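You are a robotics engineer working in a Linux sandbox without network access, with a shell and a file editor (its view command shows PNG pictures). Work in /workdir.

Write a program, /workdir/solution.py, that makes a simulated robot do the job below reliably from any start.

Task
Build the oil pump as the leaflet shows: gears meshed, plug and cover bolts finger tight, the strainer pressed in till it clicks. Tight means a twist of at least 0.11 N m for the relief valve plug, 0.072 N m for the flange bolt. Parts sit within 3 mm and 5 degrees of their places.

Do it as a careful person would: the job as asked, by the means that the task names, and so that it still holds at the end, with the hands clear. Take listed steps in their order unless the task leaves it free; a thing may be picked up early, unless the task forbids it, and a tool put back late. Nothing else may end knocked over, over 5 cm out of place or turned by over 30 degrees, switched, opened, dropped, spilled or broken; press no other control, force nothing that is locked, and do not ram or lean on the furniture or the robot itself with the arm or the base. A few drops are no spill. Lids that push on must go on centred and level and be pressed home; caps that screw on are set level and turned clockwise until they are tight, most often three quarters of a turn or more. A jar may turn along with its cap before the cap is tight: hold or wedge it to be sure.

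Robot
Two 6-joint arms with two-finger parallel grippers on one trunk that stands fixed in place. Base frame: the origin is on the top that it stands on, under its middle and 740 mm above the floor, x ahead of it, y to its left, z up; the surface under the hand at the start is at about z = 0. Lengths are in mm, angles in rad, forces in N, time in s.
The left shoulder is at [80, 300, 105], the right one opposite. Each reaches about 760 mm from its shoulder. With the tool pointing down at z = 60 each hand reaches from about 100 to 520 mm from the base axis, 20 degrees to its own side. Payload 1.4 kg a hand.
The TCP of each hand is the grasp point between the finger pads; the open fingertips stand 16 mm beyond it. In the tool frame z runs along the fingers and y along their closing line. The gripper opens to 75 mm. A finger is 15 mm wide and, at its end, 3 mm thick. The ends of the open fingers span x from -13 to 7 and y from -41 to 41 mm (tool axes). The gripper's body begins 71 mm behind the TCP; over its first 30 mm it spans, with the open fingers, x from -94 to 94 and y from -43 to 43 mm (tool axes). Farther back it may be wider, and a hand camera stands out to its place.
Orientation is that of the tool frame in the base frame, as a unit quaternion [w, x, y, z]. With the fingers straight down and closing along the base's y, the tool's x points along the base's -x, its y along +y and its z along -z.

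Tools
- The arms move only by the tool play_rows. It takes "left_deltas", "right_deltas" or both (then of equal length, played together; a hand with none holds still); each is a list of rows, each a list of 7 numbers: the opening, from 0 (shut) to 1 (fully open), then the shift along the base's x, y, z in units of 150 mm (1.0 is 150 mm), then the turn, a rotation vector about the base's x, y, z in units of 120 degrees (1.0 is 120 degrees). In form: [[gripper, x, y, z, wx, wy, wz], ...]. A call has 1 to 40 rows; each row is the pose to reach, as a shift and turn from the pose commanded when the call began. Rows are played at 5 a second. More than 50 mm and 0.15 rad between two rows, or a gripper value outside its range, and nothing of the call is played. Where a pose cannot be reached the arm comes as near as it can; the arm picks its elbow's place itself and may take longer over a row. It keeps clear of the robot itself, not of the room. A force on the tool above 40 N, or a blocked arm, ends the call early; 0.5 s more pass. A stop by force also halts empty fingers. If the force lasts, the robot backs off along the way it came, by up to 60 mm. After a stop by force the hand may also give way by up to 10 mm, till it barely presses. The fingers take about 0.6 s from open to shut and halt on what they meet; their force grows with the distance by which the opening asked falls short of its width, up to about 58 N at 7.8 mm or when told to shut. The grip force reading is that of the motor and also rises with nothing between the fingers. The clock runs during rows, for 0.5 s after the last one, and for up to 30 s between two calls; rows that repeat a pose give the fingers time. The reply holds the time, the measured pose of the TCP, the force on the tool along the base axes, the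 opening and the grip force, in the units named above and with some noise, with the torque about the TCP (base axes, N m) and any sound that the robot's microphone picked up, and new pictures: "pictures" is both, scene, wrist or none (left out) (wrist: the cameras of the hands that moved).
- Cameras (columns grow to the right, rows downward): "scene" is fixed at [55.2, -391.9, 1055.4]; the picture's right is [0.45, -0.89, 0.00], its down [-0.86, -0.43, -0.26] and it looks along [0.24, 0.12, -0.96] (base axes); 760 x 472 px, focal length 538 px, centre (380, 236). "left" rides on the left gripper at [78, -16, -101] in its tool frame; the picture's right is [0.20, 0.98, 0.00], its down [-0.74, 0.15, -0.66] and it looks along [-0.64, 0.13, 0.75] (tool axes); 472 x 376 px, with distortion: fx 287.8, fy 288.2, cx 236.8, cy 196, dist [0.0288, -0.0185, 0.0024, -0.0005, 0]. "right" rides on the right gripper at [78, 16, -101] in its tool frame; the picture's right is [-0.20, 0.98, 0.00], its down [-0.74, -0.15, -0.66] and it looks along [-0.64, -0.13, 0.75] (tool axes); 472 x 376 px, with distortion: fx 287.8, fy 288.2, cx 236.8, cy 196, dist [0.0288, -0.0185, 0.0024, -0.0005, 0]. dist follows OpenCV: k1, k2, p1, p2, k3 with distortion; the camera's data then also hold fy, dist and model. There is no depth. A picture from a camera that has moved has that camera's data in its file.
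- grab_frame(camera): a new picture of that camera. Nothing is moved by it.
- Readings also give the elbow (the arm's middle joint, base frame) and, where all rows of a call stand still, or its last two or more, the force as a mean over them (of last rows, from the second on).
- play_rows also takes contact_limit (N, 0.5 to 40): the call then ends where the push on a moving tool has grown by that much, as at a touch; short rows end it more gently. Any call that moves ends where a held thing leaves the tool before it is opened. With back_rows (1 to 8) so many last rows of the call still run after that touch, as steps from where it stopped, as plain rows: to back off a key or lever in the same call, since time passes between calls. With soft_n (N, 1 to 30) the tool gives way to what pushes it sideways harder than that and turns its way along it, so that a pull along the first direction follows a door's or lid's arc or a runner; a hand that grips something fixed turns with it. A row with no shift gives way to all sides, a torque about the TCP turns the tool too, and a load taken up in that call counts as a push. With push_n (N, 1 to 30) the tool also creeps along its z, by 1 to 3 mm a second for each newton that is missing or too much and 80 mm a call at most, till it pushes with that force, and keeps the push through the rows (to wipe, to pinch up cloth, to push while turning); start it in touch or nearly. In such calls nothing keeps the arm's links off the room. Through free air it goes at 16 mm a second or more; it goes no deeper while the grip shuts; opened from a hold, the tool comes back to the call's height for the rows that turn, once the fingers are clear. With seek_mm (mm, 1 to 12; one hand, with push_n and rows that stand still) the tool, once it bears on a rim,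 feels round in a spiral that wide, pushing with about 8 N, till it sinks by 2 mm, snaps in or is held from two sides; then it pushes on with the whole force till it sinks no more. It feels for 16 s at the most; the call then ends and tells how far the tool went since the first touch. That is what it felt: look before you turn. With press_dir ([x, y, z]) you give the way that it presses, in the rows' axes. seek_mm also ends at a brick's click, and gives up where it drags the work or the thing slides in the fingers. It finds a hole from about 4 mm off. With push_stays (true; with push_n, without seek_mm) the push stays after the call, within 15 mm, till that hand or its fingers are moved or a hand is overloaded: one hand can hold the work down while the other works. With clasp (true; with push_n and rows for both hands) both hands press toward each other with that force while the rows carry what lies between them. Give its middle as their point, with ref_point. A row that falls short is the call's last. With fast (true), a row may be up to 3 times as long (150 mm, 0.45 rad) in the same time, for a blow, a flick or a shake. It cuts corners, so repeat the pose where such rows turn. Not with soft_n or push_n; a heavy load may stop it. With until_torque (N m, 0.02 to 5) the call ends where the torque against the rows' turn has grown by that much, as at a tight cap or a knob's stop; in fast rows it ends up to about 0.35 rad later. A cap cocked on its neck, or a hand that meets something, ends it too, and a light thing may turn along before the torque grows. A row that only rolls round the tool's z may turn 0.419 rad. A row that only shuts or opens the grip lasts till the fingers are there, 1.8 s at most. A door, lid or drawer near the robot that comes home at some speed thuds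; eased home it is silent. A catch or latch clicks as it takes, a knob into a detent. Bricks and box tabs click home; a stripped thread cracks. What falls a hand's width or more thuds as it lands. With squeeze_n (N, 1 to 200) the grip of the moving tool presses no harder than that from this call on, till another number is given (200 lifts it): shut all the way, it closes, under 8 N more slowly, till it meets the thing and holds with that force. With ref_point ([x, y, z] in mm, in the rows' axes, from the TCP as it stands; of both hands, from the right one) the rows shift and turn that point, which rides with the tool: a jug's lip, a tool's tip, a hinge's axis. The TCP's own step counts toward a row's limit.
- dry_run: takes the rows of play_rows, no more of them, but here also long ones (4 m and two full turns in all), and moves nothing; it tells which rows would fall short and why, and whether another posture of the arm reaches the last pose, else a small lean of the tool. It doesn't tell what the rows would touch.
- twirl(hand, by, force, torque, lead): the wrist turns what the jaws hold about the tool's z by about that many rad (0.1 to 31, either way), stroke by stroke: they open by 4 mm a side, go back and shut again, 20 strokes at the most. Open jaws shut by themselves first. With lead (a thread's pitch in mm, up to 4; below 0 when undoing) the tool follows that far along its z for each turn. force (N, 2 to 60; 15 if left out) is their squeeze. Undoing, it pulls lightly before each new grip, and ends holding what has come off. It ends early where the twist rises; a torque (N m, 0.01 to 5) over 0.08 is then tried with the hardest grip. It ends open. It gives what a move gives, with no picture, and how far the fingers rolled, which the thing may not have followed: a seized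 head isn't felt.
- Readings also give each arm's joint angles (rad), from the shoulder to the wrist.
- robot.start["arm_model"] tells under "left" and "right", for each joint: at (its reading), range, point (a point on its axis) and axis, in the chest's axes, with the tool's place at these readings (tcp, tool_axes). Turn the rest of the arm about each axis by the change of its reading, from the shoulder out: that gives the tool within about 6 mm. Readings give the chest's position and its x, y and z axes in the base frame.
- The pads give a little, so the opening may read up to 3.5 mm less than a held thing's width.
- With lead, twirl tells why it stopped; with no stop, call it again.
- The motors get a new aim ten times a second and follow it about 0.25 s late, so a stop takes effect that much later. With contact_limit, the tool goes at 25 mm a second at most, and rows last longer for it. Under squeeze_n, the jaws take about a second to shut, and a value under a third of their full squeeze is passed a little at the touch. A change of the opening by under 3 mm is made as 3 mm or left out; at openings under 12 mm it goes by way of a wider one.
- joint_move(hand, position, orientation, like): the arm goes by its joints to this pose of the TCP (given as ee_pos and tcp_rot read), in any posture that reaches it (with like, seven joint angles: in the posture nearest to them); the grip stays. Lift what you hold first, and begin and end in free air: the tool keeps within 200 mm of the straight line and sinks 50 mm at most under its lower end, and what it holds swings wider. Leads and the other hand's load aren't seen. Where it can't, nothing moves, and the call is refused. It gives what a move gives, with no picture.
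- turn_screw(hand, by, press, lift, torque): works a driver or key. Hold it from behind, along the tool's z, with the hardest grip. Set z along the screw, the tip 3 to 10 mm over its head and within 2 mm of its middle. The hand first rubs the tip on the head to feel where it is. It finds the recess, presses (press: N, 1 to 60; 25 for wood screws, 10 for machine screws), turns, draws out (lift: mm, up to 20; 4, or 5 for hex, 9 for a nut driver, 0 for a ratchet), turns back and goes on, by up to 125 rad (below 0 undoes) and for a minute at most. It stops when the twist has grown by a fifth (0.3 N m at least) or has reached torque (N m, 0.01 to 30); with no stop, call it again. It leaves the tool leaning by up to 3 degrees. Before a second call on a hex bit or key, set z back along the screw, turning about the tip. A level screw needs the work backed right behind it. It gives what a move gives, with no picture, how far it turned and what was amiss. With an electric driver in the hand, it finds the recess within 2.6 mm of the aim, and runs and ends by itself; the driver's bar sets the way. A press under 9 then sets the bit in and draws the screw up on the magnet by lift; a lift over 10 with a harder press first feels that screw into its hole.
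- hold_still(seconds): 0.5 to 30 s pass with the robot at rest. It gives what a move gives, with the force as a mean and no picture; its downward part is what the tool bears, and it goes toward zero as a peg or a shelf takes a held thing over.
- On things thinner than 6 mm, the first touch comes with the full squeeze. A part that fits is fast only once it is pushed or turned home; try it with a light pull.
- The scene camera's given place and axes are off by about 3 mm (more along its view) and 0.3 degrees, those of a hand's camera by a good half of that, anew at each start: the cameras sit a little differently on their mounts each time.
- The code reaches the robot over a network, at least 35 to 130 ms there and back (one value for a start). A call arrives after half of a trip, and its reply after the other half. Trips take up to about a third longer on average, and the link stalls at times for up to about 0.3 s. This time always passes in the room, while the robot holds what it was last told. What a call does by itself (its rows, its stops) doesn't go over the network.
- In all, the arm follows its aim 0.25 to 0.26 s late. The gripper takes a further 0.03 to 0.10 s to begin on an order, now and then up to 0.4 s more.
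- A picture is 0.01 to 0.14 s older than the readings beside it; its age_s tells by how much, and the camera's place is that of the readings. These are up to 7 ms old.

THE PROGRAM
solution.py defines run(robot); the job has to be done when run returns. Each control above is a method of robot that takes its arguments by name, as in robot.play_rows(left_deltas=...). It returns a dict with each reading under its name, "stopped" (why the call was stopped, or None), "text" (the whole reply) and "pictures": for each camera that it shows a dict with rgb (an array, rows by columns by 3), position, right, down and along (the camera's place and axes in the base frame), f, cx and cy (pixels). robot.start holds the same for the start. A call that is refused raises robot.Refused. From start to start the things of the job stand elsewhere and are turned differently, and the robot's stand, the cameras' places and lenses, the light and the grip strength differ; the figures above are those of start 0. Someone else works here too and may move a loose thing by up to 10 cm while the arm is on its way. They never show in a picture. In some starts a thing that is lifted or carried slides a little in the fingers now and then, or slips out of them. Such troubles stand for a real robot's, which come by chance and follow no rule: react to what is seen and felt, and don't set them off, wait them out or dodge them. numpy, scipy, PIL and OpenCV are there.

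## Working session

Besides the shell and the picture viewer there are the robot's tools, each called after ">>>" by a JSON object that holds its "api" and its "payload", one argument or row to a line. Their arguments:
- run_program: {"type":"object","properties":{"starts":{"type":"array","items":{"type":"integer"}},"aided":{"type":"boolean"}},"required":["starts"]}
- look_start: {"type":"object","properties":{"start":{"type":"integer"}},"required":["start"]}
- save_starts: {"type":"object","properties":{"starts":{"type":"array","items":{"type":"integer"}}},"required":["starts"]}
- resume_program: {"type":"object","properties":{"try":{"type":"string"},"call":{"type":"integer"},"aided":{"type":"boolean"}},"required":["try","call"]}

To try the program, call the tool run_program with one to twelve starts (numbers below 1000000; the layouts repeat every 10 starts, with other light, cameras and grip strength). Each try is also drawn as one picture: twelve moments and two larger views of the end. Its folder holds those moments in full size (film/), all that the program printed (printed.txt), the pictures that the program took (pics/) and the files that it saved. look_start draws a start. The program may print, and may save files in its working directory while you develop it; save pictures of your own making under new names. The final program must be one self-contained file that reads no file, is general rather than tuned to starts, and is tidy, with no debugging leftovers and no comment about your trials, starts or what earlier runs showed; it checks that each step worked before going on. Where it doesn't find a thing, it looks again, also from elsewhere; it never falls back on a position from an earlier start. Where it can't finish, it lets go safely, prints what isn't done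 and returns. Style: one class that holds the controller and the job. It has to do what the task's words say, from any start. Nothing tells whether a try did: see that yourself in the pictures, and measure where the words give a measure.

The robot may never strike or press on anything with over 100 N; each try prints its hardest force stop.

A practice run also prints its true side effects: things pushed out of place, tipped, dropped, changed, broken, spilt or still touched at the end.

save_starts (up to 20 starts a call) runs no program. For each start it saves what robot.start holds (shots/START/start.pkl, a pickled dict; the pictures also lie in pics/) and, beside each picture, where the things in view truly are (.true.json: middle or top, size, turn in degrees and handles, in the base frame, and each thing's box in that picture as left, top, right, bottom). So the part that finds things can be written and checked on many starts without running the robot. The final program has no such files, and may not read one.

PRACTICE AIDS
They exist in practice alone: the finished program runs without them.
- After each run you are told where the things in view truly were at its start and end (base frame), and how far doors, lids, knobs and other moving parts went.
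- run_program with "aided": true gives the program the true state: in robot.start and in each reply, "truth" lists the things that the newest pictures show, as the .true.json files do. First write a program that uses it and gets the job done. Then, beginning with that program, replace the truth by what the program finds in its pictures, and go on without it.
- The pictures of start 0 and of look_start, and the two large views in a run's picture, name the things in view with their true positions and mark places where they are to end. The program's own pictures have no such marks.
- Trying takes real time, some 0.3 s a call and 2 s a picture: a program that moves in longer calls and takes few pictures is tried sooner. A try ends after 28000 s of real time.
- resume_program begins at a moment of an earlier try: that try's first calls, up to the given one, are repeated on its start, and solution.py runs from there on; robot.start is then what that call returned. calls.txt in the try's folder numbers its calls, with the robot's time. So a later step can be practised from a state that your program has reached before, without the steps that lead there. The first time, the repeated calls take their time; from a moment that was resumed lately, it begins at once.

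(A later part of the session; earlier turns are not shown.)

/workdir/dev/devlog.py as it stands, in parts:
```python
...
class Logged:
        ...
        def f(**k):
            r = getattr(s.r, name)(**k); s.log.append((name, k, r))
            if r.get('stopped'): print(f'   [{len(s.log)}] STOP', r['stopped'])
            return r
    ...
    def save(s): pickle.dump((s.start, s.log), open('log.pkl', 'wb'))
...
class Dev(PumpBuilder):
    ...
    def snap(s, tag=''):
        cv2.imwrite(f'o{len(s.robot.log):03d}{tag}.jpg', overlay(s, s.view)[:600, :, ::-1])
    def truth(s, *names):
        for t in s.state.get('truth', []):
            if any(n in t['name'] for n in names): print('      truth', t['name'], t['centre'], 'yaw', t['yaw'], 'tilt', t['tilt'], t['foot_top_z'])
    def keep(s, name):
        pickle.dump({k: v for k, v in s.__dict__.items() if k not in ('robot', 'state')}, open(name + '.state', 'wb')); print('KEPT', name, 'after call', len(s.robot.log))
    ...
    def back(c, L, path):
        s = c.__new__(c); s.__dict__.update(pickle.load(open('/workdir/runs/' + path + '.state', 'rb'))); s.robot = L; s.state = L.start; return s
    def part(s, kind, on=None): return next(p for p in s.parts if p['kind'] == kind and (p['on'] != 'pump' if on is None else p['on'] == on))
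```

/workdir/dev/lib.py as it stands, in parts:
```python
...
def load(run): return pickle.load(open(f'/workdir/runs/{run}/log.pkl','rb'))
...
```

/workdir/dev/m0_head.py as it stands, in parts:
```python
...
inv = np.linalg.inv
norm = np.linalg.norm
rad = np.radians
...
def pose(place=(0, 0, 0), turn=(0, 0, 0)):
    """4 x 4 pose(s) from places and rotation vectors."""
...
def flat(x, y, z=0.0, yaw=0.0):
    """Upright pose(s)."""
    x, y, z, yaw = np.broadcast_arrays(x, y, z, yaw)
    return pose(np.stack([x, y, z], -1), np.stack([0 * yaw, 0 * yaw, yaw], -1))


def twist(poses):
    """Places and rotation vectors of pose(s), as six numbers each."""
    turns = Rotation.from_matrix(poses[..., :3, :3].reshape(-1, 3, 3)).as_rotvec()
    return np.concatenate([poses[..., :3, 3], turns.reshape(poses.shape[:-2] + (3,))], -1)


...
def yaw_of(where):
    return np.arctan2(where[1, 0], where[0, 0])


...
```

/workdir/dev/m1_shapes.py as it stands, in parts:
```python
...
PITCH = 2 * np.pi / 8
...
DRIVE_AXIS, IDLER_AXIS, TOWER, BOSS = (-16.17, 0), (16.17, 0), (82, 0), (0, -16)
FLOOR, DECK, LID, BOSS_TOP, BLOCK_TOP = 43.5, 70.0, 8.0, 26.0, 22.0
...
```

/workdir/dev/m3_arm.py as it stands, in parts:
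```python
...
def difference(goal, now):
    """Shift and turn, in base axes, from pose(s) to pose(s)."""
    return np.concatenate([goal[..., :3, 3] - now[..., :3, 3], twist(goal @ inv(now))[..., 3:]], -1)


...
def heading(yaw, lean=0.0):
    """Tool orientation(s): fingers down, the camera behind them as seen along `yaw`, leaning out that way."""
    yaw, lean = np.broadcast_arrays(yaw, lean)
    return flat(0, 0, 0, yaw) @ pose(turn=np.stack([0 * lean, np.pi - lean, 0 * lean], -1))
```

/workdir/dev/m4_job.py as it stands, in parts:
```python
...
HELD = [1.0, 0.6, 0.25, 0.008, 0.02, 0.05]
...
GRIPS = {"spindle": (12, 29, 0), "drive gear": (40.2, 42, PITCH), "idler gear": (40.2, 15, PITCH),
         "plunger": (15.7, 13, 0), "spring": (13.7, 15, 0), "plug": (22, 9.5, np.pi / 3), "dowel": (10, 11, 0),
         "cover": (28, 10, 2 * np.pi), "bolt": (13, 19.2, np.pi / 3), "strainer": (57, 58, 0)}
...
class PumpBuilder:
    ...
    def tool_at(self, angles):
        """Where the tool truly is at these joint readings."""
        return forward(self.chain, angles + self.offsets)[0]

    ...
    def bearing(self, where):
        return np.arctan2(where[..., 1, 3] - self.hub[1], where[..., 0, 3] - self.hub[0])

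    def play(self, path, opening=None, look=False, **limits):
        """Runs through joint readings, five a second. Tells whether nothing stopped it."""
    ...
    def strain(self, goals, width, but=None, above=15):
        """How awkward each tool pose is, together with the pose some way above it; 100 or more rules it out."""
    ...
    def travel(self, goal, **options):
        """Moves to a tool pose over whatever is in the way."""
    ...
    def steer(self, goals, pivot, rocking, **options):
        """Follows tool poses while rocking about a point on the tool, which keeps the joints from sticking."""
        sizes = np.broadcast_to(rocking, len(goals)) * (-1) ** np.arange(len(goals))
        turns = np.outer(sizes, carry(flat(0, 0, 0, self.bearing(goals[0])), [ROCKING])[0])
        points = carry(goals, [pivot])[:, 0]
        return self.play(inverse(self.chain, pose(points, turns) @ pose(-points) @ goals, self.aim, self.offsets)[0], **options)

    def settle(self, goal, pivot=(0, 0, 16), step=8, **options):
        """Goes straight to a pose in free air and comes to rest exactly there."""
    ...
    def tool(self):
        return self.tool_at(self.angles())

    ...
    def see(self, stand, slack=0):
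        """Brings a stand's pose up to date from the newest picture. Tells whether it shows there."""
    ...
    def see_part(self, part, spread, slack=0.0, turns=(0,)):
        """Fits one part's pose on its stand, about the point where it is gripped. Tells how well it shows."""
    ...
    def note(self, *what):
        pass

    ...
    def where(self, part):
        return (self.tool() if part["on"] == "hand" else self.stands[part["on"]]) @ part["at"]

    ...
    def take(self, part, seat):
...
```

```bash
cd /workdir/dev; cat devlog.py x2.py lib.py build.sh mos.py
```

```text
import pickle, time, sys, traceback
np.set_printoptions(suppress=True, linewidth=200, precision=2)
class Logged:
    def __init__(s, robot): s.r = robot; s.log = []; s.start = robot.start; s.Refused = robot.Refused; s.job = None
    def __getattr__(s, name):
        def f(**k):
            r = getattr(s.r, name)(**k); s.log.append((name, k, r))
            if r.get('stopped'): print(f'   [{len(s.log)}] STOP', r['stopped'])
            return r
        return f
    def save(s): pickle.dump((s.start, s.log), open('log.pkl', 'wb'))
def overlay(j, v, sc=2):
    im = cv2.resize((255*(np.clip(v['rgb'],0,255)/255)**.7).astype(np.uint8), None, fx=sc, fy=sc, interpolation=cv2.INTER_CUBIC)
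    for s, W in j.stands.items():
        if j.pieces(s):
            P = inv(j.mount) if s == 'hand' else inv(j.camera(v)) @ W
            for p in project(v, carry(P, showing(v, shape(j.pieces(s)), P, j.screens(v, s))[0])):
                cv2.circle(im, tuple(int(x) for x in ((p+.5)*sc-.5)*16), 11, (0,255,0) if s == 'hand' else (255,0,0), -1, cv2.LINE_AA, 4)
    return im
def fmt(x):
    if isinstance(x, np.ndarray) and x.shape == (6,): return str(x * [1,1,1,57.3,57.3,57.3] + 0)
    return f'{x:.2f}' if isinstance(x, float) else str(x)
class Dev(PumpBuilder):
    def note(s, *w):
        print(f'[{len(s.robot.log)}|{s.state["time_s"]:.0f}]', *map(fmt, w))
    def snap(s, tag=''):
        cv2.imwrite(f'o{len(s.robot.log):03d}{tag}.jpg', overlay(s, s.view)[:600, :, ::-1])
    def truth(s, *names):
        for t in s.state.get('truth', []):
            if any(n in t['name'] for n in names): print('      truth', t['name'], t['centre'], 'yaw', t['yaw'], 'tilt', t['tilt'], t['foot_top_z'])
    def keep(s, name):
        pickle.dump({k: v for k, v in s.__dict__.items() if k not in ('robot', 'state')}, open(name + '.state', 'wb')); print('KEPT', name, 'after call', len(s.robot.log))
    @classmethod
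    def back(c, L, path):
        s = c.__new__(c); s.__dict__.update(pickle.load(open('/workdir/runs/' + path + '.state', 'rb'))); s.robot = L; s.state = L.start; return s
    def part(s, kind, on=None): return next(p for p in s.parts if p['kind'] == kind and (p['on'] != 'pump' if on is None else p['on'] == on))
def bring(j,part,seat,spin=True):
    kind=part['kind']; period=GRIPS[kind][2]
    spins=np.arange(0,2*np.pi-.01,period or rad(15)); seats=seat@flat(0,0,0,spins)
    cost=j.strain(j.stands['pump']@seats@inv(part['at']),GRIPS[kind][0],part,12); return seats[cost.argmin()]
def err(j,part,seat): return twist(inv(j.stands['pump']@seat)@j.where(part))*1
def insert(j,part,seat,high,depths):
    seat=bring(j,part,seat); tip=part['at'][:3,3]
    goal=lambda z: j.stands['pump']@pose([0,0,z])@seat@inv(part['at'])
    j.travel(goal(high+14),look=True); j.see('pump',8); j.see_part(part,HELD,1.4); j.snap()
    if high: j.settle(goal(high+2),tip)
    j.settle(goal(3),tip,step=4,look=True); j.see('pump'); j.see_part(part,HELD,1.4); j.snap(); j.note('hover',err(j,part,seat))
    for d in depths:
        line=j.line(goal(-d),1.0); j.steer(np.r_[line,[line[-1]]*4],tip,np.r_[np.ones(len(line)),1,.7,.4,0],look=True); j.see('pump')
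        j.note('depth',d,err(j,part,seat),j.state['right_force'],[l for l in j.state['text'].split('\n') if 'sound' in l or 'heard' in l]); j.truth(part['kind'].split()[0]); j.snap()
    return seat
def release(j,part,home):
    j.play(j.aim[None],opening=(GRIPS[part['kind']][0]+8)/75); part.update(on='pump',at=home)
    j.steer(j.line(pose([0,0,30])@j.tool_at(j.aim),6),(0,0,16),0,look=True); j.see('pump',3); j.truth(part['kind'].split()[0]); j.snap()
def run(robot):
    L=Logged(robot); j=Dev(L)
    try:
        j.park_left(); j.survey(); j.keep('a')
        p=j.part('spindle'); seat=pose([*IDLER_AXIS,FLOOR]); j.take(p,seat); j.snap(); j.truth('spindle','parts block')
        insert(j,p,seat,26.5,(3,7,12)); release(j,p,pose([*IDLER_AXIS,27])); j.keep('b')
    finally: L.save()
import pickle,os
_d=os.path.dirname(os.path.abspath(__file__))
for _f in ('m0_head.py','m1_shapes.py','m2_vision.py','m3_arm.py','m4_job.py'):
    if os.path.exists(_d+'/'+_f): exec(compile(open(_d+'/'+_f).read(),_f,'exec'))
np.set_printoptions(suppress=True,linewidth=200,precision=2)
MOUNT = frame([78, 16.4, -101.5], [[-0.2028, 0.9792, 0], [-0.7389, -0.153, -0.6562], [-0.6425, -0.133, 0.7546]])
def load(run): return pickle.load(open(f'/workdir/runs/{run}/log.pkl','rb'))
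def campose(p): return frame(p['position'],[p['right'],p['down'],p['along']])
def canvas(view,sc=3,gam=.7): return cv2.resize((255*(np.clip(view['rgb'],0,255)/255)**gam).astype(np.uint8),None,fx=sc,fy=sc,interpolation=cv2.INTER_CUBIC)
def dots(im,view,model,where,screens=(),col=(255,0,0)):
    sc=im.shape[1]/view['rgb'].shape[1]
    for p in project(view,carry(where,showing(view,model,where,screens)[0])): cv2.circle(im,tuple(int(x) for x in((p+.5)*sc-.5)*16),14,col,-1,cv2.LINE_AA,4)
    return im
def save(path,im): cv2.imwrite('/workdir/v/'+path,np.ascontiguousarray(im[...,::-1]))
def tile(ims,cols):
    h=max(i.shape[0] for i in ims); w=max(i.shape[1] for i in ims); W=np.zeros((h*-(-len(ims)//cols),w*cols,3),np.uint8)
    for k,i in enumerate(ims): W[k//cols*h:k//cols*h+i.shape[0],k%cols*w:k%cols*w+i.shape[1]]=i
    return W
def angles_of(ch,r):
    return inverse(ch,campose(r['pictures']['right'])@inv(MOUNT),np.array(r['right_joint angles'])[JOINTS])[0]
OFF0=rad([0,-.5,1.1,-.6,-1.55,-4.6]); M0=MOUNT.copy(); M0[:3,3]=[81.8,17.5,-102.5]
def views_of(run,off=OFF0,M=M0):
    st,log=load(run); ch=chain_of(st,'right'); V={}
    for n,tag,k,r,c in log:
        if r.get('pictures') and 'right' in r['pictures'] and 'right_ee_pos' in r:
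            v=develop(r['pictures']['right']); v['q']=angles_of(ch,r); v['camera']=pose([0,0,2])@forward(ch,v['q']+off)[0]@M
            v['screens']=[(shape(bulk(gripper(r['right_gripper_width']))),inv(M))]; V[tag]=v
    return st,V
class R: pass
def replay(run):
    st,log=load(run); r=R(); r.start=st; j=PumpBuilder(r); V=[]; T={}
    for n,k,rep in log:
        j.state=rep
        if rep.get('pictures'): j.take_in(rep['pictures']['right']); V.append(j.view)
        for t in rep.get('truth',[]): T[t['name'].replace('wide ','').replace('pump ','')]=t
    return j,V,T
def xyy(P): return np.r_[P[:3,3],np.degrees(yaw_of(P)),np.degrees(tilt_of(P))].round(1)
def overlay(j,v,sc=2):
    im=canvas(v,sc)
    for s,W in j.stands.items():
        if j.pieces(s): dots(im,v,shape(j.pieces(s)),inv(j.mount) if s=='hand' else inv(j.camera(v))@W,j.screens(v,s),(0,255,0) if s=='hand' else (255,0,0))
    return im
#!/bin/sh
# usage: build.sh [dev footer files...]
cd /workdir/dev
if [ $# -eq 0 ]; then cat m0_head.py m1_shapes.py m2_vision.py m3_arm.py m4_job.py m5_run.py > ../solution.py
else cat m0_head.py m1_shapes.py m2_vision.py m3_arm.py m4_job.py devlog.py "$@" > ../solution.py; fi
python3 -m py_compile ../solution.py
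import sys,glob
from PIL import Image, ImageDraw
# usage: mos.py out cols scale files...
out,cols,sc=sys.argv[1],int(sys.argv[2]),float(sys.argv[3]); fs=sys.argv[4:]
ims=[Image.open(f).convert('RGB') for f in fs]
w,h=int(max(i.width for i in ims)*sc),int(max(i.height for i in ims)*sc)
W=Image.new('RGB',(w*cols,h*((len(ims)+cols-1)//cols)))
for j,(i,f) in enumerate(zip(ims,fs)):
    i=i.resize((int(i.width*sc),int(i.height*sc)),Image.BICUBIC); ImageDraw.Draw(i).text((3,3),f.split('/')[-1],fill=(255,255,0))
    W.paste(i,((j%cols)*w,(j//cols)*h))
W.save(out)
```

```bash
cd /workdir; cat runs/008_start0/printed.txt; cat runs/008_start0/calls.txt | cut -c1-200; ls runs/008_start0 runs/008_start0/film; nproc
```

```text
[10|27] calibrated [   0.      0.07    1.01  -63.9   -76.93 -264.58] -3.34 [  81.72   17.47 -102.59]
[16|40] found bolt block True [ 455.53 -412.74   -5.53]
[16|40] found parts block True [ 160.03 -105.94   -4.42]
[16|40] found leaflet True [498.38  83.03   0.81]
[16|40] found cover True [ 602.84 -252.97   -5.33]
[16|40] found idler gear True [226.27  13.89  -6.34]
KEPT a after call 16
[16|40] grip spindle [120.   0.] 0.38
[17|59] see parts block 0.79 [-1.27  1.74 -1.33  0.75  0.17  0.41]
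[17|59] grip spindle [120.   0.] 0.38
[18|62] see parts block 0.82 [-0.38 -1.43  0.57 -0.11  0.07 -0.02]
[20|66] see parts block 0.82 [-0.23  0.04  0.03 -0.01 -0.08  0.02]
[20|66] shut 10.60 58.40 [ 0.79  0.07  0.3  -0.24  0.12 -0.11]
[20|66] part spindle 0.89 [ 0.3   0.18 -0.02  0.08  0.23  0.19]
[22|70] part spindle 0.98 [ 0.16 -0.15  0.02 -0.05 -0.68  0.14]
      truth idler spindle [187.0, -91.0, 67.0] yaw -53.0 tilt 2 [45.0, 89.0]
      truth wide parts block [161.0, -107.0, 11.0] yaw -53.0 tilt 0 [0.0, 22.0]
[23|73] see pump 0.97 [-0.87 -0.53 -0.77 -0.    0.11  0.12]
[23|73] part spindle 0.96 [-0.01  0.04  0.02  0.02  0.01  0.2 ]
[25|80] see pump 0.97 [-1.41  0.53  1.23 -0.01  0.04  0.03]
[25|80] part spindle 1.00 [-0.02  0.    0.04  0.03  0.07 -0.05]
[25|80] hover [ 1.84 -0.5   0.8   0.07  0.13 -0.23]
[26|83] see pump 0.97 [-0.17 -0.27 -0.47 -0.01  0.1   0.1 ]
[26|83] depth 3 [ 1.07 -0.07 -1.31 -0.19 -0.25 -0.08] [1.3, 0.3, 1.2] []
      truth idler spindle [376.0, -163.0, 66.0] yaw -91.0 tilt 0 [45.0, 88.0]
[27|86] see pump 0.96 [ 0.32 -0.22 -0.06 -0.06 -0.04 -0.1 ]
[27|86] depth 7 [ 0.69 -0.15 -6.47 -0.15  0.01  0.02] [-2.7, 0.0, -0.7] []
      truth idler spindle [376.0, -163.0, 61.0] yaw -91.0 tilt 1 [40.0, 83.0]
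[28|88] see pump 0.97 [-0.22 -0.26  0.43  0.15  0.01 -0.11]
[28|88] depth 12 [  0.67  -0.21 -11.75  -0.11  -0.11  -0.01] [-4.9, -3.0, -3.7] []
      truth idler spindle [376.0, -163.0, 56.0] yaw -91.0 tilt 1 [34.0, 77.0]
[30|91] see pump 0.94 [-0.67  0.09  0.86 -0.03  0.37  0.14]
      truth idler spindle [376.0, -163.0, 50.0] yaw -90.0 tilt 0 [28.0, 71.0]
KEPT b after call 30
1 3.1 s play_rows
2 4.9 s play_rows
3 6.7 s play_rows
4 8.5 s play_rows
5 11.9 s play_rows
6 14.9 s play_rows
7 17.2 s play_rows
8 21.0 s play_rows
9 24.9 s play_rows
10 27.3 s play_rows
11 30.1 s play_rows
12 32.1 s play_rows
13 34.0 s play_rows
14 35.6 s play_rows
15 37.5 s play_rows
16 39.5 s play_rows
17 58.9 s play_rows
18 62.4 s play_rows
19 65.6 s play_rows
20 66.5 s play_rows
21 68.7 s play_rows
22 69.9 s play_rows
23 73.2 s play_rows
24 76.3 s play_rows
25 80.1 s play_rows
26 82.8 s play_rows
27 85.5 s play_rows
28 88.3 s play_rows
29 89.6 s play_rows
30 91.3 s play_rows
runs/008_start0:
a.state
b.state
calls.txt
film
film.png
log.pkl
o022.jpg
o023.jpg
o025.jpg
o026.jpg
o027.jpg
o028.jpg
o030.jpg
pics
printed.txt
solution.py

runs/008_start0/film:
00_0s.png
01_7s.png
02_12s.png
03_25s.png
04_30s.png
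05_36s.png
06_59s.png
07_66s.png
08_73s.png
09_85s.png
10_91s.png
11_91s.png
2
```

View /workdir/start0/pics/000_scene.png

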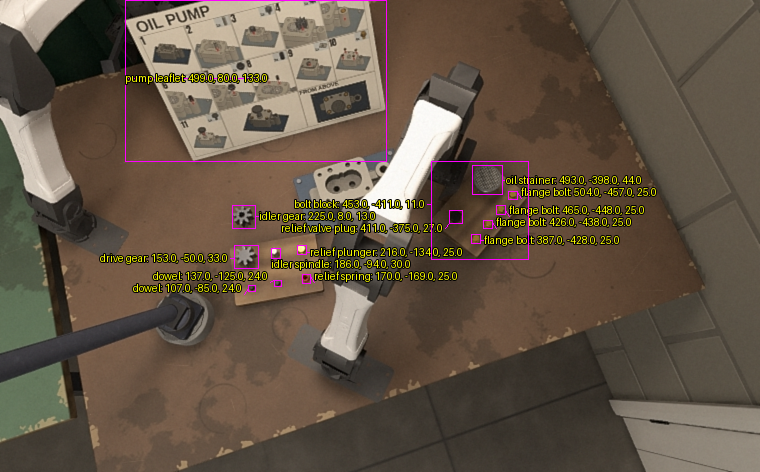

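View /workdir/runs/008_start0/film.png

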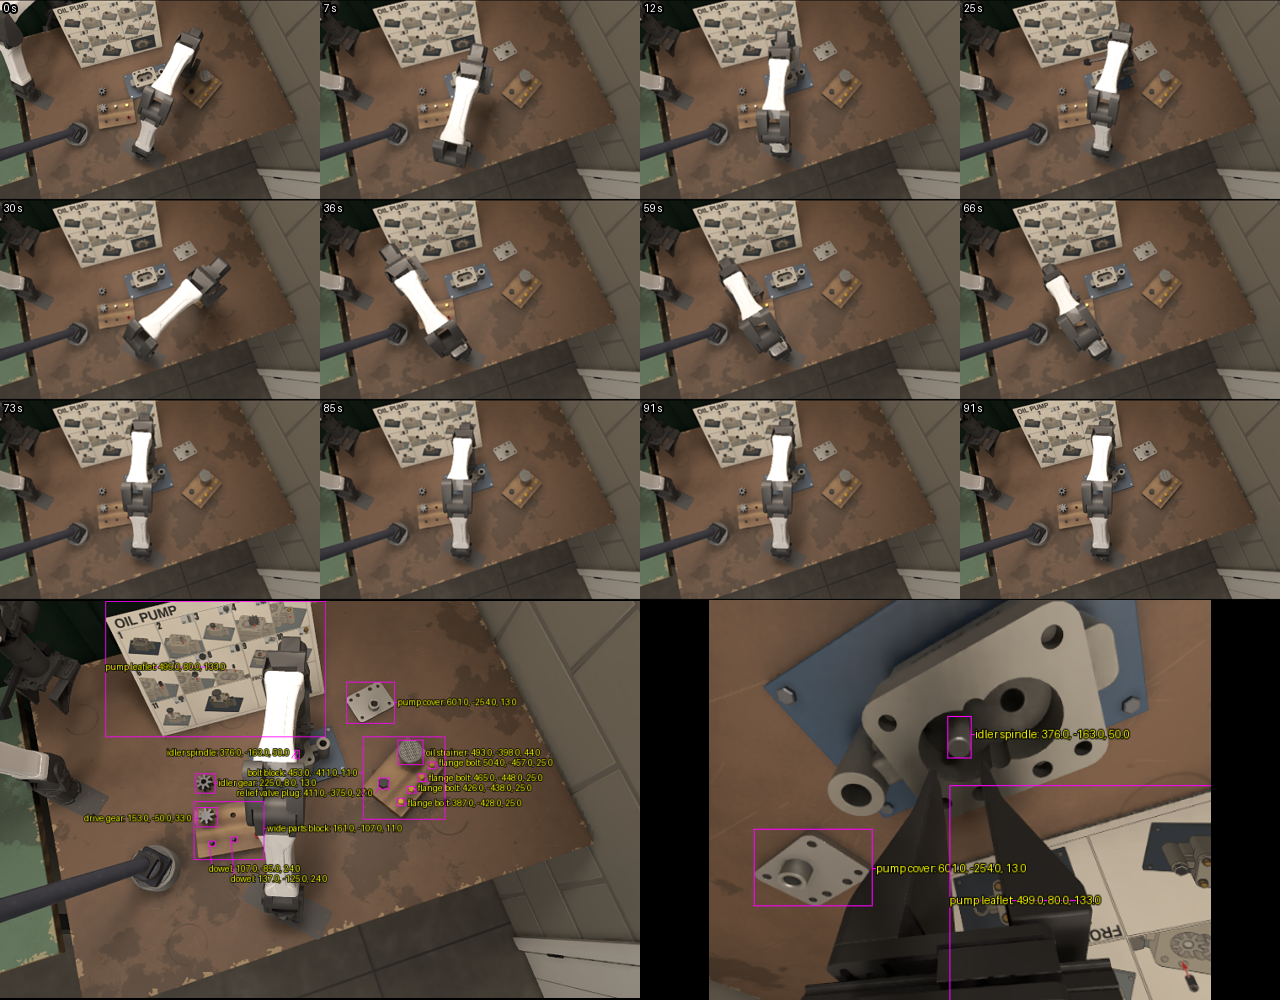

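```bash
cd /workdir; python3 -c "
import pickle
st,log=pickle.load(open('runs/008_start0/log.pkl','rb'))
r=log[-1][2]
print(r['text'])
for t in r['truth']: print(t)
print(r.keys())
"; ls v | head -80
```

```text
time_s: 91.3
left_ee_pos: [209.9, 389.8, 115.3]
left_tcp_rot: [0.004, 0.002, 1.0, -0.003]
left_force: [0.4, -0.3, -0.4]
left_wrist_torque: [0.04, 0.03, 0.0]
left_gripper_width: 75.0
left_finger_force: 0.1
left_joint angles: [-0.438, -0.229, 0.0, 2.065, 1.3, 1.564, -0.442]
left_elbow: [24.0, 282.9, 362.0]
right_ee_pos: [377.8, -161.6, 106.8]
right_tcp_rot: [-0.001, -0.22, 0.975, -0.011]
right_force: [-1.7, -1.1, -2.7]
right_wrist_torque: [0.0, -0.06, 0.05]
right_gripper_width: 20.5
right_finger_force: 0.0
right_joint angles: [0.424, 0.471, 0.0, 1.314, 1.361, 1.593, -0.019]
right_elbow: [187.0, -242.0, 340.0]
right joints allow a turn about the tool's z of: [2.094, -2.094]
chest position: [0.0, -0.2, 105.2]
chest axes: [[1.0, 0.0, 0.0], [0.0, 1.0, 0.0], [0.0, 0.0, 1.0]]
{'name': 'idler spindle', 'centre': [376.0, -163.0, 50.0], 'size': [12.0, 12.0, 43.0], 'yaw': -90.0, 'tilt': 0, 'foot_top_z': [28.0, 71.0]}
{'name': 'drive gear', 'centre': [153.0, -50.0, 33.0], 'size': [40.0, 40.0, 54.0], 'yaw': -53.0, 'tilt': 0, 'foot_top_z': [6.0, 60.0]}
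{'name': 'idler gear', 'centre': [225.0, 8.0, 13.0], 'size': [40.0, 40.0, 26.0], 'yaw': -65.0, 'tilt': 0, 'foot_top_z': [0.0, 26.0]}
{'name': 'relief plunger', 'centre': [216.0, -134.0, 25.0], 'size': [16.0, 16.0, 22.0], 'yaw': -53.0, 'tilt': 0, 'foot_top_z': [14.0, 36.0]}
{'name': 'relief spring', 'centre': [170.0, -169.0, 25.0], 'size': [14.0, 14.0, 26.0], 'yaw': -53.0, 'tilt': 0, 'foot_top_z': [12.0, 38.0]}
{'name': 'pump cover', 'centre': [601.0, -254.0, 13.0], 'size': [104.0, 80.0, 26.0], 'yaw': -34.0, 'tilt': 0, 'foot_top_z': [0.0, 26.0]}
{'name': 'dowel', 'centre': [107.0, -85.0, 24.0], 'size': [10.0, 10.0, 20.0], 'yaw': -53.0, 'tilt': 0, 'foot_top_z': [14.0, 34.0]}
{'name': 'dowel', 'centre': [137.0, -125.0, 24.0], 'size': [10.0, 10.0, 20.0], 'yaw': -53.0, 'tilt': 0, 'foot_top_z': [14.0, 34.0]}
{'name': 'relief valve plug', 'centre': [411.0, -375.0, 27.0], 'size': [22.0, 25.0, 20.0], 'yaw': -14.0, 'tilt': 0, 'foot_top_z': [17.0, 37.0]}
{'name': 'oil strainer', 'centre': [493.0, -398.0, 44.0], 'size': [57.0, 57.0, 70.0], 'yaw': -14.0, 'tilt': 0, 'foot_top_z': [9.0, 79.0]}
{'name': 'flange bolt', 'centre': [387.0, -428.0, 25.0], 'size': [17.0, 17.0, 26.0], 'yaw': -14.0, 'tilt': 0, 'foot_top_z': [12.0, 38.0]}
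{'name': 'flange bolt', 'centre': [426.0, -438.0, 25.0], 'size': [17.0, 17.0, 26.0], 'yaw': 3.0, 'tilt': 0, 'foot_top_z': [12.0, 38.0]}
{'name': 'flange bolt', 'centre': [465.0, -448.0, 25.0], 'size': [17.0, 17.0, 26.0], 'yaw': 20.0, 'tilt': 0, 'foot_top_z': [12.0, 38.0]}
{'name': 'flange bolt', 'centre': [504.0, -457.0, 25.0], 'size': [17.0, 17.0, 26.0], 'yaw': 37.0, 'tilt': 0, 'foot_top_z': [12.0, 38.0]}
{'name': 'wide parts block', 'centre': [161.0, -107.0, 11.0], 'size': [170.0, 116.0, 22.0], 'yaw': -53.0, 'tilt': 0, 'foot_top_z': [0.0, 22.0]}
{'name': 'pump leaflet', 'centre': [499.0, 80.0, 133.0], 'size': [420.0, 193.0, 265.0], 'yaw': -47.0, 'tilt': 0, 'foot_top_z': [0.0, 265.0]}
dict_keys(['stopped', 'text', 'time_s', 'left_ee_pos', 'left_tcp_rot', 'left_force', 'left_wrist_torque', 'left_gripper_width', 'left_finger_force', 'left_joint angles', 'left_elbow', 'right_ee_pos', 'right_tcp_rot', 'right_force', 'right_wrist_torque', 'right_gripper_width', 'right_finger_force', 'right_joint angles', 'right_elbow', "right joints allow a turn about the tool's z of", 'chest position', 'chest axes', 'truth', 'pictures'])
a.png
b.png
leaf.png
m0.png
m1.png
m2.png
```

View /workdir/v/leaf.png

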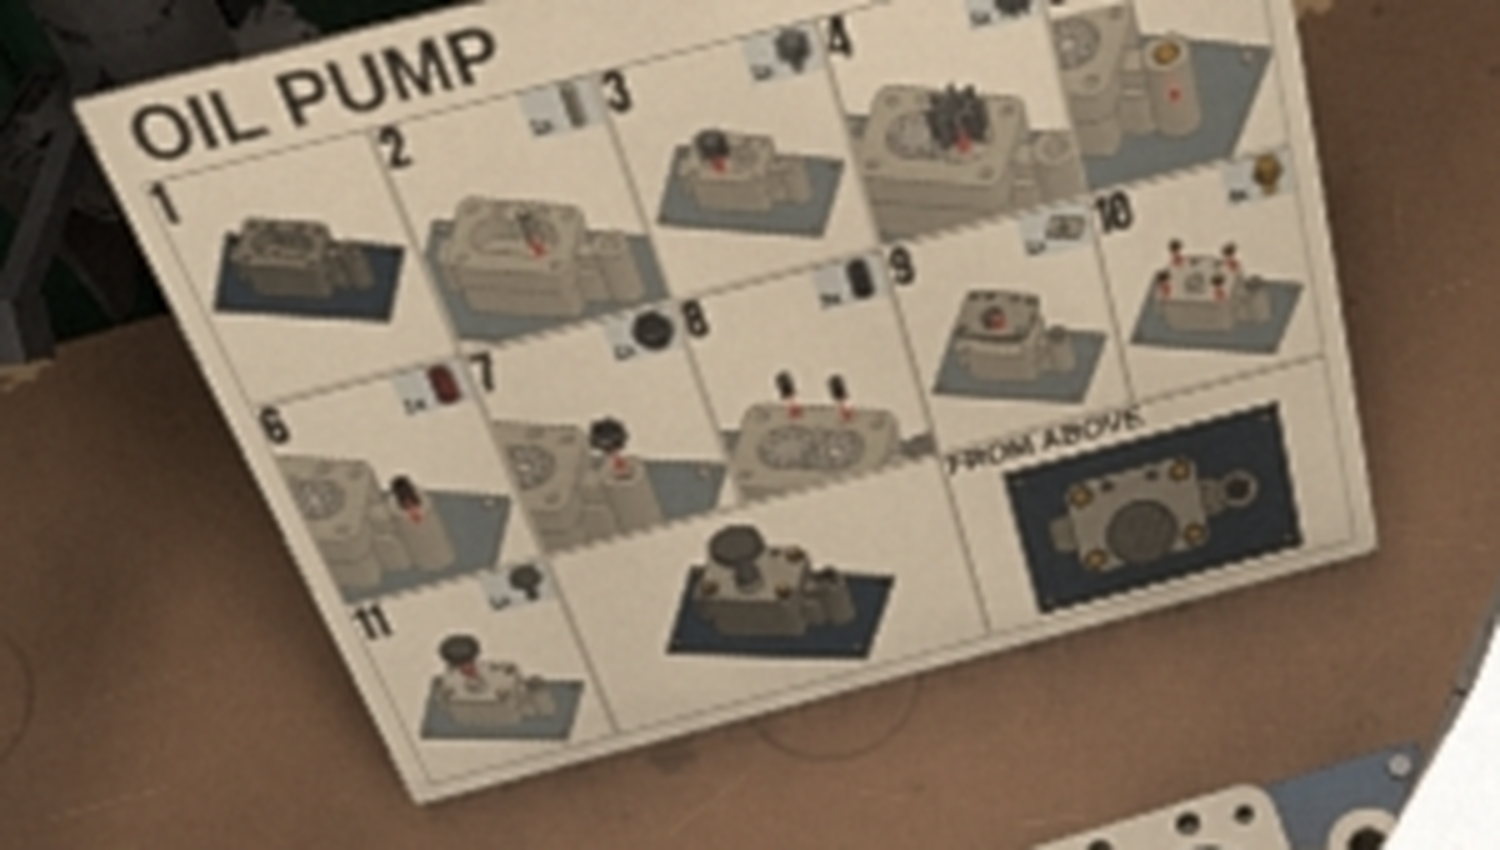

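```bash
cd /workdir/dev; cat > xh.py <<'EOF'
def sounds(j): return [l for l in j.state['text'].split('\n') if not l.startswith(('left','right','chest','time_s'))]
def bring(j,part,seat,spins=None):
    kind=part['kind']; period=GRIPS[kind][2]
    spins=np.arange(0,2*np.pi-.01,period or rad(15)) if spins is None else spins; seats=seat@flat(0,0,0,spins)
    cost=j.strain(j.stands['pump']@seats@inv(part['at']),GRIPS[kind][0],part,12); j.note('spin',np.degrees(spins[cost.argmin()]),cost.min()); return seats[cost.argmin()]
def err(j,part,seat): return twist(inv(j.stands['pump']@seat)@j.where(part))*1
NAME={'drive gear':'drive','idler gear':'idler gear'}
def insert(j,part,seat,high,depths):
    seat=bring(j,part,seat); tip=part['at'][:3,3]; nm=NAME.get(part['kind'],part['kind'])
    goal=lambda z: j.stands['pump']@pose([0,0,z])@seat@inv(part['at'])
    j.travel(goal(high+14),look=True); j.see('pump',8); j.see_part(part,HELD,1.4)
    if high: j.settle(goal(high+2),tip)
    for _ in range(3):
        j.settle(goal(3),tip,step=4,look=True); j.see('pump'); j.see_part(part,HELD,1.4); e=err(j,part,seat); j.note('hover',e)
        if norm(e[:2])<0.8: break
    j.snap()
    for d in depths:
        line=j.line(goal(-d),1.0); j.steer(np.r_[line,[line[-1]]*4],tip,np.r_[np.ones(len(line)),1,.7,.4,0],look=True); j.see('pump')
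        j.note('depth',d,err(j,part,seat),j.state['right_force'],sounds(j)); j.truth(nm)
    j.snap()
    return seat
def release(j,part,home):
    j.play(j.aim[None],opening=(GRIPS[part['kind']][0]+8)/75); part.update(on='pump',at=home); j.note('opened',sounds(j))
    j.steer(j.line(pose([0,0,30])@j.tool_at(j.aim),6),(0,0,16),0,look=True); j.see('pump',3); j.truth(NAME.get(part['kind'],part['kind'])); j.snap()
def press(j,xy,top,depths,nm):
    yaw=j.bearing(j.stands['pump'])-yaw_of(j.stands['pump'])
    goal=lambda z: j.stands['pump']@pose([*xy,top+z])@heading(yaw)@pose([-2.5,0,-16])
    j.travel(goal(20),opening=0.0,look=True); j.see('pump',4); j.settle(goal(3),look=True); j.see('pump')
    for d in depths:
        line=j.line(goal(-d),1.5); j.steer(np.r_[line,[line[-1]]*2],(2.5,0,16),0.3,look=True); j.see('pump')
        j.note('press',d,difference(j.tool(),goal(0)),j.state['right_force'],sounds(j)); j.truth(nm)
    j.steer(j.line(goal(20),4),(0,0,16),0,look=True); j.truth(nm)
EOF
cat > x3.py <<'EOF'
def run(robot):
    L=Logged(robot); j=Dev.back(L,'008_start0/b')
    try:
        press(j,IDLER_AXIS,71,(4,10,16),'spindle')
        p=j.part('drive gear'); seat=pose([*DRIVE_AXIS,FLOOR]); j.take(p,seat); j.snap(); j.truth('drive')
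        s=insert(j,p,seat,26.5,(5,13)); release(j,p,pose([0,0,-28])@s); j.see_part(p,[.3,.3,1,.003,.003,1],turns=np.linspace(-PITCH/2,PITCH/2,13)); j.note('drive at',twist(p['at'])); j.keep('c')
        a=PITCH/2-yaw_of(p['at'])
        p=j.part('idler gear'); seat=flat(*IDLER_AXIS,71,a); j.take(p,seat); j.snap(); j.truth('idler gear')
        s=insert(j,p,seat,0,(5,13)); release(j,p,pose([0,0,-27.5])@s); j.see_part(p,[.3,.3,1,.003,.003,1],turns=np.linspace(-PITCH/2,PITCH/2,13)); j.note('idler at',twist(p['at'])); j.keep('d')
        p=j.part('plunger'); seat=flat(*TOWER,69.6); j.take(p,seat); j.snap(); j.truth('plunger')
        s=insert(j,p,seat,0,(5,11)); release(j,p,pose([0,0,-40])@s); j.keep('e')
        p=j.part('spring'); seat=flat(*TOWER,69.6); j.take(p,seat); j.snap(); j.truth('spring')
        s=insert(j,p,seat,0,(5,13)); release(j,p,pose([0,0,-26])@s); j.keep('f')
    finally: L.save()
EOF
./build.sh xh.py x3.py
```

```text
(no output)
```

>>> {"api": "resume_program", "payload": {
  "try": "008_start0",
  "call": 30,
  "aided": true
}}

```text
start 0: the program ran to its end; ended at 258 s after 63 calls; force stops 0; side effects: none; picture: runs/009_start0/film.png
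truly, at the start (base frame, mm): idler spindle middle [186.0, -94.0, 30.0], turned -53.0 degrees; drive gear middle [153.0, -50.0, 33.0], turned -53.0 degrees; idler gear middle [225.0, 8.0, 13.0], turned -65.0 degrees; relief plunger middle [216.0, -134.0, 25.0], turned -53.0 degrees; relief spring middle [170.0, -169.0, 25.0], turned -53.0 degrees; pump cover middle [601.0, -254.0, 13.0], turned -34.0 degrees; dowel middle [107.0, -85.0, 24.0], turned -53.0 degrees; dowel middle [137.0, -125.0, 24.0], turned -53.0 degrees; relief valve plug middle [411.0, -375.0, 27.0], turned -14.0 degrees; oil strainer middle [493.0, -398.0, 44.0], turned -14.0 degrees; flange bolt middle [387.0, -428.0, 25.0], turned -14.0 degrees; flange bolt middle [426.0, -438.0, 25.0], turned 3.0 degrees; flange bolt middle [465.0, -448.0, 25.0], turned 20.0 degrees; flange bolt middle [504.0, -457.0, 25.0], turned 37.0 degrees; bolt block middle [453.0, -411.0, 11.0], turned -14.0 degrees; pump leaflet middle [499.0, 80.0, 133.0], turned -47.0 degrees
truly, at the end (base frame, mm): idler spindle middle [375.0, -164.0, 50.0], turned -90.0 degrees; drive gear middle [353.0, -140.0, 45.0], turned -90.0 degrees; idler gear middle [375.0, -164.0, 59.0], turned -111.0 degrees; relief spring middle [422.0, -209.0, 50.0], turned -90.0 degrees; pump cover middle [601.0, -254.0, 13.0], turned -34.0 degrees; dowel middle [107.0, -84.0, 24.0], turned -53.0 degrees; dowel middle [137.0, -124.0, 24.0], turned -53.0 degrees; relief valve plug middle [411.0, -375.0, 27.0], turned -14.0 degrees; oil strainer middle [493.0, -398.0, 44.0], turned -14.0 degrees; flange bolt middle [387.0, -428.0, 25.0], turned -14.0 degrees; flange bolt middle [426.0, -438.0, 25.0], turned 3.0 degrees; flange bolt middle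 [465.0, -448.0, 25.0], turned 20.0 degrees; flange bolt middle [504.0, -457.0, 25.0], turned 37.0 degrees; bolt block middle [453.0, -411.0, 11.0], turned -14.0 degrees; pump leaflet middle [499.0, 80.0, 133.0], turned -47.0 degrees; wide parts block middle [161.0, -106.0, 11.0], turned -53.0 degrees
4  3.07 -0.1  -0.08 -0.04]
[46|214] see pump 0.88 [ 0.24  0.31  0.56  0.06 -0.04  0.06]
[46|214] depth 5 [ 1.33 -0.14 -5.37  0.04 -0.29 -0.21] [-2.9, -0.7, -3.1] []
      truth relief plunger [423.0, -210.0, 79.0] yaw -91.0 tilt 1 [68.0, 91.0]
[47|216] see pump 0.86 [-0.9  -0.03 -0.59 -0.04  0.17  0.05]
[47|216] depth 11 [  0.87  -0.07 -11.15  -0.04  -0.22  -0.15] [-4.3, -1.1, -2.5] []
      truth relief plunger [422.0, -210.0, 73.0] yaw -91.0 tilt 2 [62.0, 84.0]
[48|218] opened []
[49|219] see pump 0.90 [-0.01 -0.56 -0.06 -0.29  0.17 -0.08]
      truth relief plunger [423.0, -210.0, 26.0] yaw -90.0 tilt 0 [15.0, 37.0]
KEPT e after call 49
[49|219] grip spring [105.   7.] 2.14
[50|223] see parts block 0.88 [ 0.82  0.59 -0.9   0.5   0.01  0.19]
[50|223] grip spring [105.   7.] 2.12
[51|226] see parts block 0.89 [-0.31 -0.54 -0.21 -0.08  0.21 -0.18]
[53|230] see parts block 0.92 [-0.95  0.22  0.37  0.07 -0.02  0.2 ]
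[53|230] shut 12.40 57.70 [-0.02 -0.44 -0.07  0.03 -0.01  0.24]
[53|230] part spring 0.70 [-0.18 -0.74  0.03  0.02 -0.24  0.04]
[55|234] part spring 0.75 [ 1.88 -0.07  0.18  0.06  1.46 -0.  ]
      truth relief spring [173.0, -167.0, 59.0] yaw -53.0 tilt 0 [46.0, 72.0]
[55|234] spin 60.00 0.21
[56|238] see pump 0.91 [ 3.1   0.54 -1.42 -0.18 -0.33  0.05]
[56|238] part spring 0.76 [-0.45 -0.   -0.02  0.11 -1.27 -0.04]
[57|241] see pump 0.89 [-2.43 -0.59  0.91 -0.16  0.32 -0.09]
[57|241] part spring 0.73 [ 0.07 -0.08  0.04  0.05 -0.59 -0.08]
[57|241] hover [ 3.25 -0.2   2.79  0.05 -1.12  0.07]
[58|244] see pump 0.89 [-0.14  0.31  0.61  0.1   0.06  0.11]
[58|244] part spring 0.73 [-1.78  0.45 -0.03 -0.11  1.59 -0.05]
[58|244] hover [-2.92  0.69  1.39 -0.21  1.6   0.01]
[59|247] see pump 0.90 [-0.2   0.15 -0.38  0.02  0.06  0.04]
[59|247] part spring 0.76 [ 1.73 -0.39  0.11  0.02 -1.5   0.11]
[59|247] hover [ 2.84 -0.1   4.44 -0.07 -1.73  0.01]
[60|251] see pump 0.88 [-0.38  0.28 -0.36 -0.05 -0.02  0.09]
[60|251] depth 5 [ 2.07 -0.53 -4.5  -0.01 -0.32  0.01] [-5.8, -0.5, -1.7] []
      truth relief spring [422.0, -210.0, 81.0] yaw -90.0 tilt 0 [68.0, 94.0]
[61|254] see pump 0.88 [-0.5   0.07 -0.08 -0.02  0.16 -0.01]
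[61|254] depth 13 [  1.88   0.06 -11.97  -0.05  -0.6    0.13] [-6.5, -1.6, -3.3] []
      truth relief spring [422.0, -210.0, 74.0] yaw -90.0 tilt 0 [61.0, 87.0]
[62|256] opened []
[63|258] see pump 0.89 [ 0.5  -0.51 -0.05 -0.3   0.11 -0.1 ]
      truth relief spring [422.0, -209.0, 50.0] yaw -90.0 tilt 0 [37.0, 63.0]
KEPT f after call 63
```

```bash
cd /workdir; head -95 runs/009_start0/printed.txt | cut -c1-150; ls runs/009_start0/*.jpg
```

```text
[1|93] see pump 0.94 [ 1.46 -0.55  0.25 -0.06  0.13 -0.26]
[2|96] see pump 0.94 [-0.59  0.8  -0.39  0.04  0.07  0.23]
[3|98] see pump 0.95 [-0.48  0.92 -0.32 -0.06  0.08  0.06]
[3|98] press 4 [-1.22 -1.55 -1.47 -0.21  0.29 -0.04] [-5.7, -2.9, 0.4] []
      truth idler spindle [376.0, -163.0, 50.0] yaw -90.0 tilt 0 [28.0, 71.0]
[4|100] see pump 0.97 [-0.41  0.23 -1.   -0.02  0.16  0.07]
[4|100] press 10 [-2.5  -1.94 -1.73 -0.33 -0.36  0.12] [4.8, 0.9, 16.4] []
      truth idler spindle [375.0, -164.0, 49.0] yaw -90.0 tilt 1 [28.0, 71.0]
[5|102] see pump 0.96 [-1.87 -0.84 -2.12 -0.04  0.35 -0.03]
[5|102] press 16 [-2.81 -2.27 -1.82 -0.27 -0.82  0.16] [2.7, -0.2, 24.0] []
      truth idler spindle [375.0, -164.0, 49.0] yaw -90.0 tilt 2 [28.0, 71.0]
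      truth idler spindle [376.0, -163.0, 50.0] yaw -90.0 tilt 0 [28.0, 71.0]
[6|105] grip drive gear [135.   0.] 0.55
[7|109] see parts block 0.84 [ 0.9   2.03 -1.21  0.63  0.3   0.02]
[7|109] part drive gear 0.88 [-0.03  0.05 -0.1  -0.    0.02 -0.02]
[7|109] grip drive gear [135.   0.] 0.55
[8|112] see parts block 0.86 [-0.34 -1.38  0.72 -0.06 -0.06 -0.04]
[10|116] see parts block 0.79 [-0.53 -0.3   0.25 -0.41 -0.28 -0.24]
[10|116] shut 39.00 58.30 [ 0.46  0.15 -0.09 -0.27 -0.22 -0.37]
[10|116] part drive gear 0.86 [ 0.33  0.   -0.26 -0.1  -0.09  0.05]
[12|120] part drive gear 0.88 [ 0.28 -0.   -0.25  0.18 -0.39  0.08]
      truth drive gear [155.0, -44.0, 72.0] yaw -53.0 tilt 0 [45.0, 99.0]
[12|120] spin 90.00 0.54
[13|124] see pump 0.88 [ 4.64 -0.56  0.69  0.18 -0.01 -0.09]
[13|124] part drive gear 0.78 [ 0.02 -0.09 -0.15 -0.06  0.25 -0.19]
[15|131] see pump 0.90 [-1.57  0.46  0.02 -0.02  0.16  0.01]
[15|131] part drive gear 0.80 [ 0.12  0.06 -0.03 -0.09 -0.3   0.32]
[15|131] hover [-0.01 -0.88  1.66  0.05 -0.25  0.58]
[16|134] see pump 0.91 [-0.17 -0.38  0.02 -0.06  0.06 -0.1 ]
[16|134] part drive gear 0.85 [-0.03  0.01 -0.    0.05  0.09 -0.03]
[16|134] hover [ 1.39 -0.05  4.04  0.1  -0.24  0.04]
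[17|137] see pump 0.90 [-0.42  0.67  0.01 -0.09 -0.13  0.16]
[17|137] part drive gear 0.82 [ 0.01  0.01 -0.02 -0.02 -0.01  0.06]
[17|137] hover [ 1.17  0.25  3.26  0.03 -0.12  0.04]
[18|140] see pump 0.90 [ 0.16 -0.93 -0.58  0.16  0.09 -0.04]
[18|140] depth 5 [ 0.62 -0.16 -4.81  0.01 -0.02 -0.03] [5.7, 3.2, -0.2] []
      truth drive gear [352.0, -141.0, 69.0] yaw -90.0 tilt 0 [42.0, 96.0]
[19|143] see pump 0.92 [-0.44  0.35  0.65 -0.23  0.02  0.04]
[19|143] depth 13 [  1.13  -0.39 -13.61   0.42  -0.45  -0.21] [2.5, 0.9, -1.0] []
      truth drive gear [353.0, -141.0, 61.0] yaw -90.0 tilt 1 [33.0, 88.0]
[20|145] opened []
[21|147] see pump 0.91 [-0.32 -0.16  0.79 -0.12  0.3   0.08]
      truth drive gear [353.0, -140.0, 45.0] yaw -90.0 tilt 0 [18.0, 72.0]
[21|147] part drive gear 0.91 [ 0.13  0.15  0.07 -0.04  0.03 -0.49]
[21|147] drive at [-16.29   0.11  15.57  -0.05  -0.    89.52]
KEPT c after call 21
[21|147] grip idler gear [45.  0.] 0.36
[22|150] see idler gear 0.93 [-1.26 -0.68 -3.94  0.68 -0.32  0.14]
[22|150] grip idler gear [45.  0.] 0.36
[23|153] see idler gear 0.91 [-1.39 -2.1   2.52  0.06  0.09  0.08]
[25|158] see idler gear 0.90 [-0.07 -0.7   0.22  0.03  0.1  -0.1 ]
[25|158] shut 38.90 57.60 [-1.88  0.34 -0.63  0.09 -0.33 -0.02]
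[25|158] part idler gear 0.92 [-0.04  0.05  0.04  0.17  0.01  0.09]
[27|161] part idler gear 0.91 [ 0.01 -0.   -0.06 -0.03  0.09  0.03]
      truth idler gear [226.0, 9.0, 35.0] yaw -65.0 tilt 1 [21.0, 48.0]
[27|161] spin 135.00 0.26
[28|165] see pump 0.91 [ 3.33  0.64 -0.53  0.14 -0.05 -0.32]
[28|165] part idler gear 0.85 [-0.06  0.03  0.05  0.12 -0.1  -0.11]
[29|168] see pump 0.90 [-2.35  0.77  1.09 -0.08  0.15  0.23]
[29|168] part idler gear 0.82 [ 0.    0.04  0.07 -0.02 -0.08  0.08]
[29|168] hover [ 3.11 -1.23  2.05 -0.08 -0.83  0.04]
[30|171] see pump 0.91 [-0.28 -1.21 -0.44 -0.04  0.24 -0.08]
[30|171] part idler gear 0.82 [-0.08 -0.03  0.08 -0.07  0.1  -0.04]
[30|171] hover [ 1.49  0.77  3.26  0.07 -0.33  0.06]
[31|174] see pump 0.91 [ 0.23 -0.23  0.05 -0.15 -0.07 -0.02]
[31|174] part idler gear 0.83 [-0.02 -0.    0.03 -0.02  0.04 -0.02]
[31|174] hover [ 1.04  0.31  3.01  0.03 -0.12 -0.17]
[32|177] see pump 0.91 [-0.26  0.32  0.16  0.04  0.03 -0.06]
[32|177] depth 5 [ 1.19  0.14 -4.94 -0.05 -0.24  0.01] [2.8, 1.9, 1.0] []
      truth idler gear [376.0, -163.0, 82.0] yaw -112.0 tilt 0 [70.0, 95.0]
[33|180] see pump 0.93 [-0.28 -0.09  0.37  0.11  0.07  0.09]
[33|180] depth 13 [  0.29  -0.23 -14.56  -0.15  -0.16  -0.09] [-0.5, -0.3, -2.8] []
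      truth idler gear [375.0, -164.0, 73.0] yaw -112.0 tilt 0 [60.0, 86.0]
[34|181] opened []
[35|183] see pump 0.85 [-0.64  0.05  0.36 -0.09  0.51  0.01]
      truth idler gear [375.0, -164.0, 59.0] yaw -111.0 tilt 0 [46.0, 72.0]
[35|183] part idler gear 0.89 [-0.11 -0.31 -0.4   0.02 -0.01  0.76]
[35|183] idler at [16.41 -0.22 43.1   0.03  0.   68.76]
KEPT d after call 35
[35|183] grip plunger [105.   7.] 1.97
[36|186] see parts block 0.84 [ 2.04  1.8  -2.78  0.74  0.04  0.08]
[36|186] grip plunger [105.   7.] 1.95
[37|190] see parts block 0.83 [-1.34 -1.8   1.55 -0.17 -0.06 -0.18]
[39|194] see parts block 0.83 [ 0.07 -0.17  0.08 -0.04 -0.02 -0.2 ]
[39|194] shut 14.00 57.70 [-0.05 -0.13 -0.3  -0.16  0.09 -0.1 ]
[39|194] part plunger 0.97 [ 0.07 -0.23 -0.01 -0.06  0.65  0.39]
[41|197] part plunger 0.71 [ 0.59 -0.07 -0.13 -0.16 -1.94  0.36]
      truth relief plunger [216.0, -131.0, 57.0] yaw -54.0 tilt 2 [46.0, 68.0]
[41|197] spin 60.00 0.21
[42|201] see pump 0.90 [ 5.11 -0.19 -1.21 -0.11 -0.46 -0.5 ]
[42|201] part plunger 0.59 [ 0.03  0.05 -0.13 -0.1  -0.08  0.02]
[43|205] see pump 0.89 [-3.07  0.33  0.9  -0.11  0.35  0.36]
[43|205] part plunger 0.74 [ 0.07  0.09 -0.14  0.   -0.04 -0.25]
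[43|205] hover [ 2.14 -0.67  1.51 -0.1  -0.44 -0.5 ]
[44|207] see pump 0.89 [ 0.28 -0.62 -0.21 -0.07  0.13 -0.09]
runs/009_start0/o012.jpg
runs/009_start0/o017.jpg
runs/009_start0/o019.jpg
runs/009_start0/o021.jpg
runs/009_start0/o027.jpg
runs/009_start0/o031.jpg
runs/009_start0/o033.jpg
runs/009_start0/o035.jpg
runs/009_start0/o041.jpg
runs/009_start0/o045.jpg
runs/009_start0/o047.jpg
runs/009_start0/o049.jpg
runs/009_start0/o055.jpg
runs/009_start0/o059.jpg
runs/009_start0/o061.jpg
runs/009_start0/o063.jpg
```

```bash
cd /workdir
r=runs/009_start0; python3 dev/mos.py v/a.png 3 0.6 $r/o017.jpg $r/o021.jpg $r/o031.jpg $r/o035.jpg $r/o041.jpg $r/o045.jpg $r/o055.jpg $r/o059.jpg $r/o063.jpg
```

```text
(no output)
```

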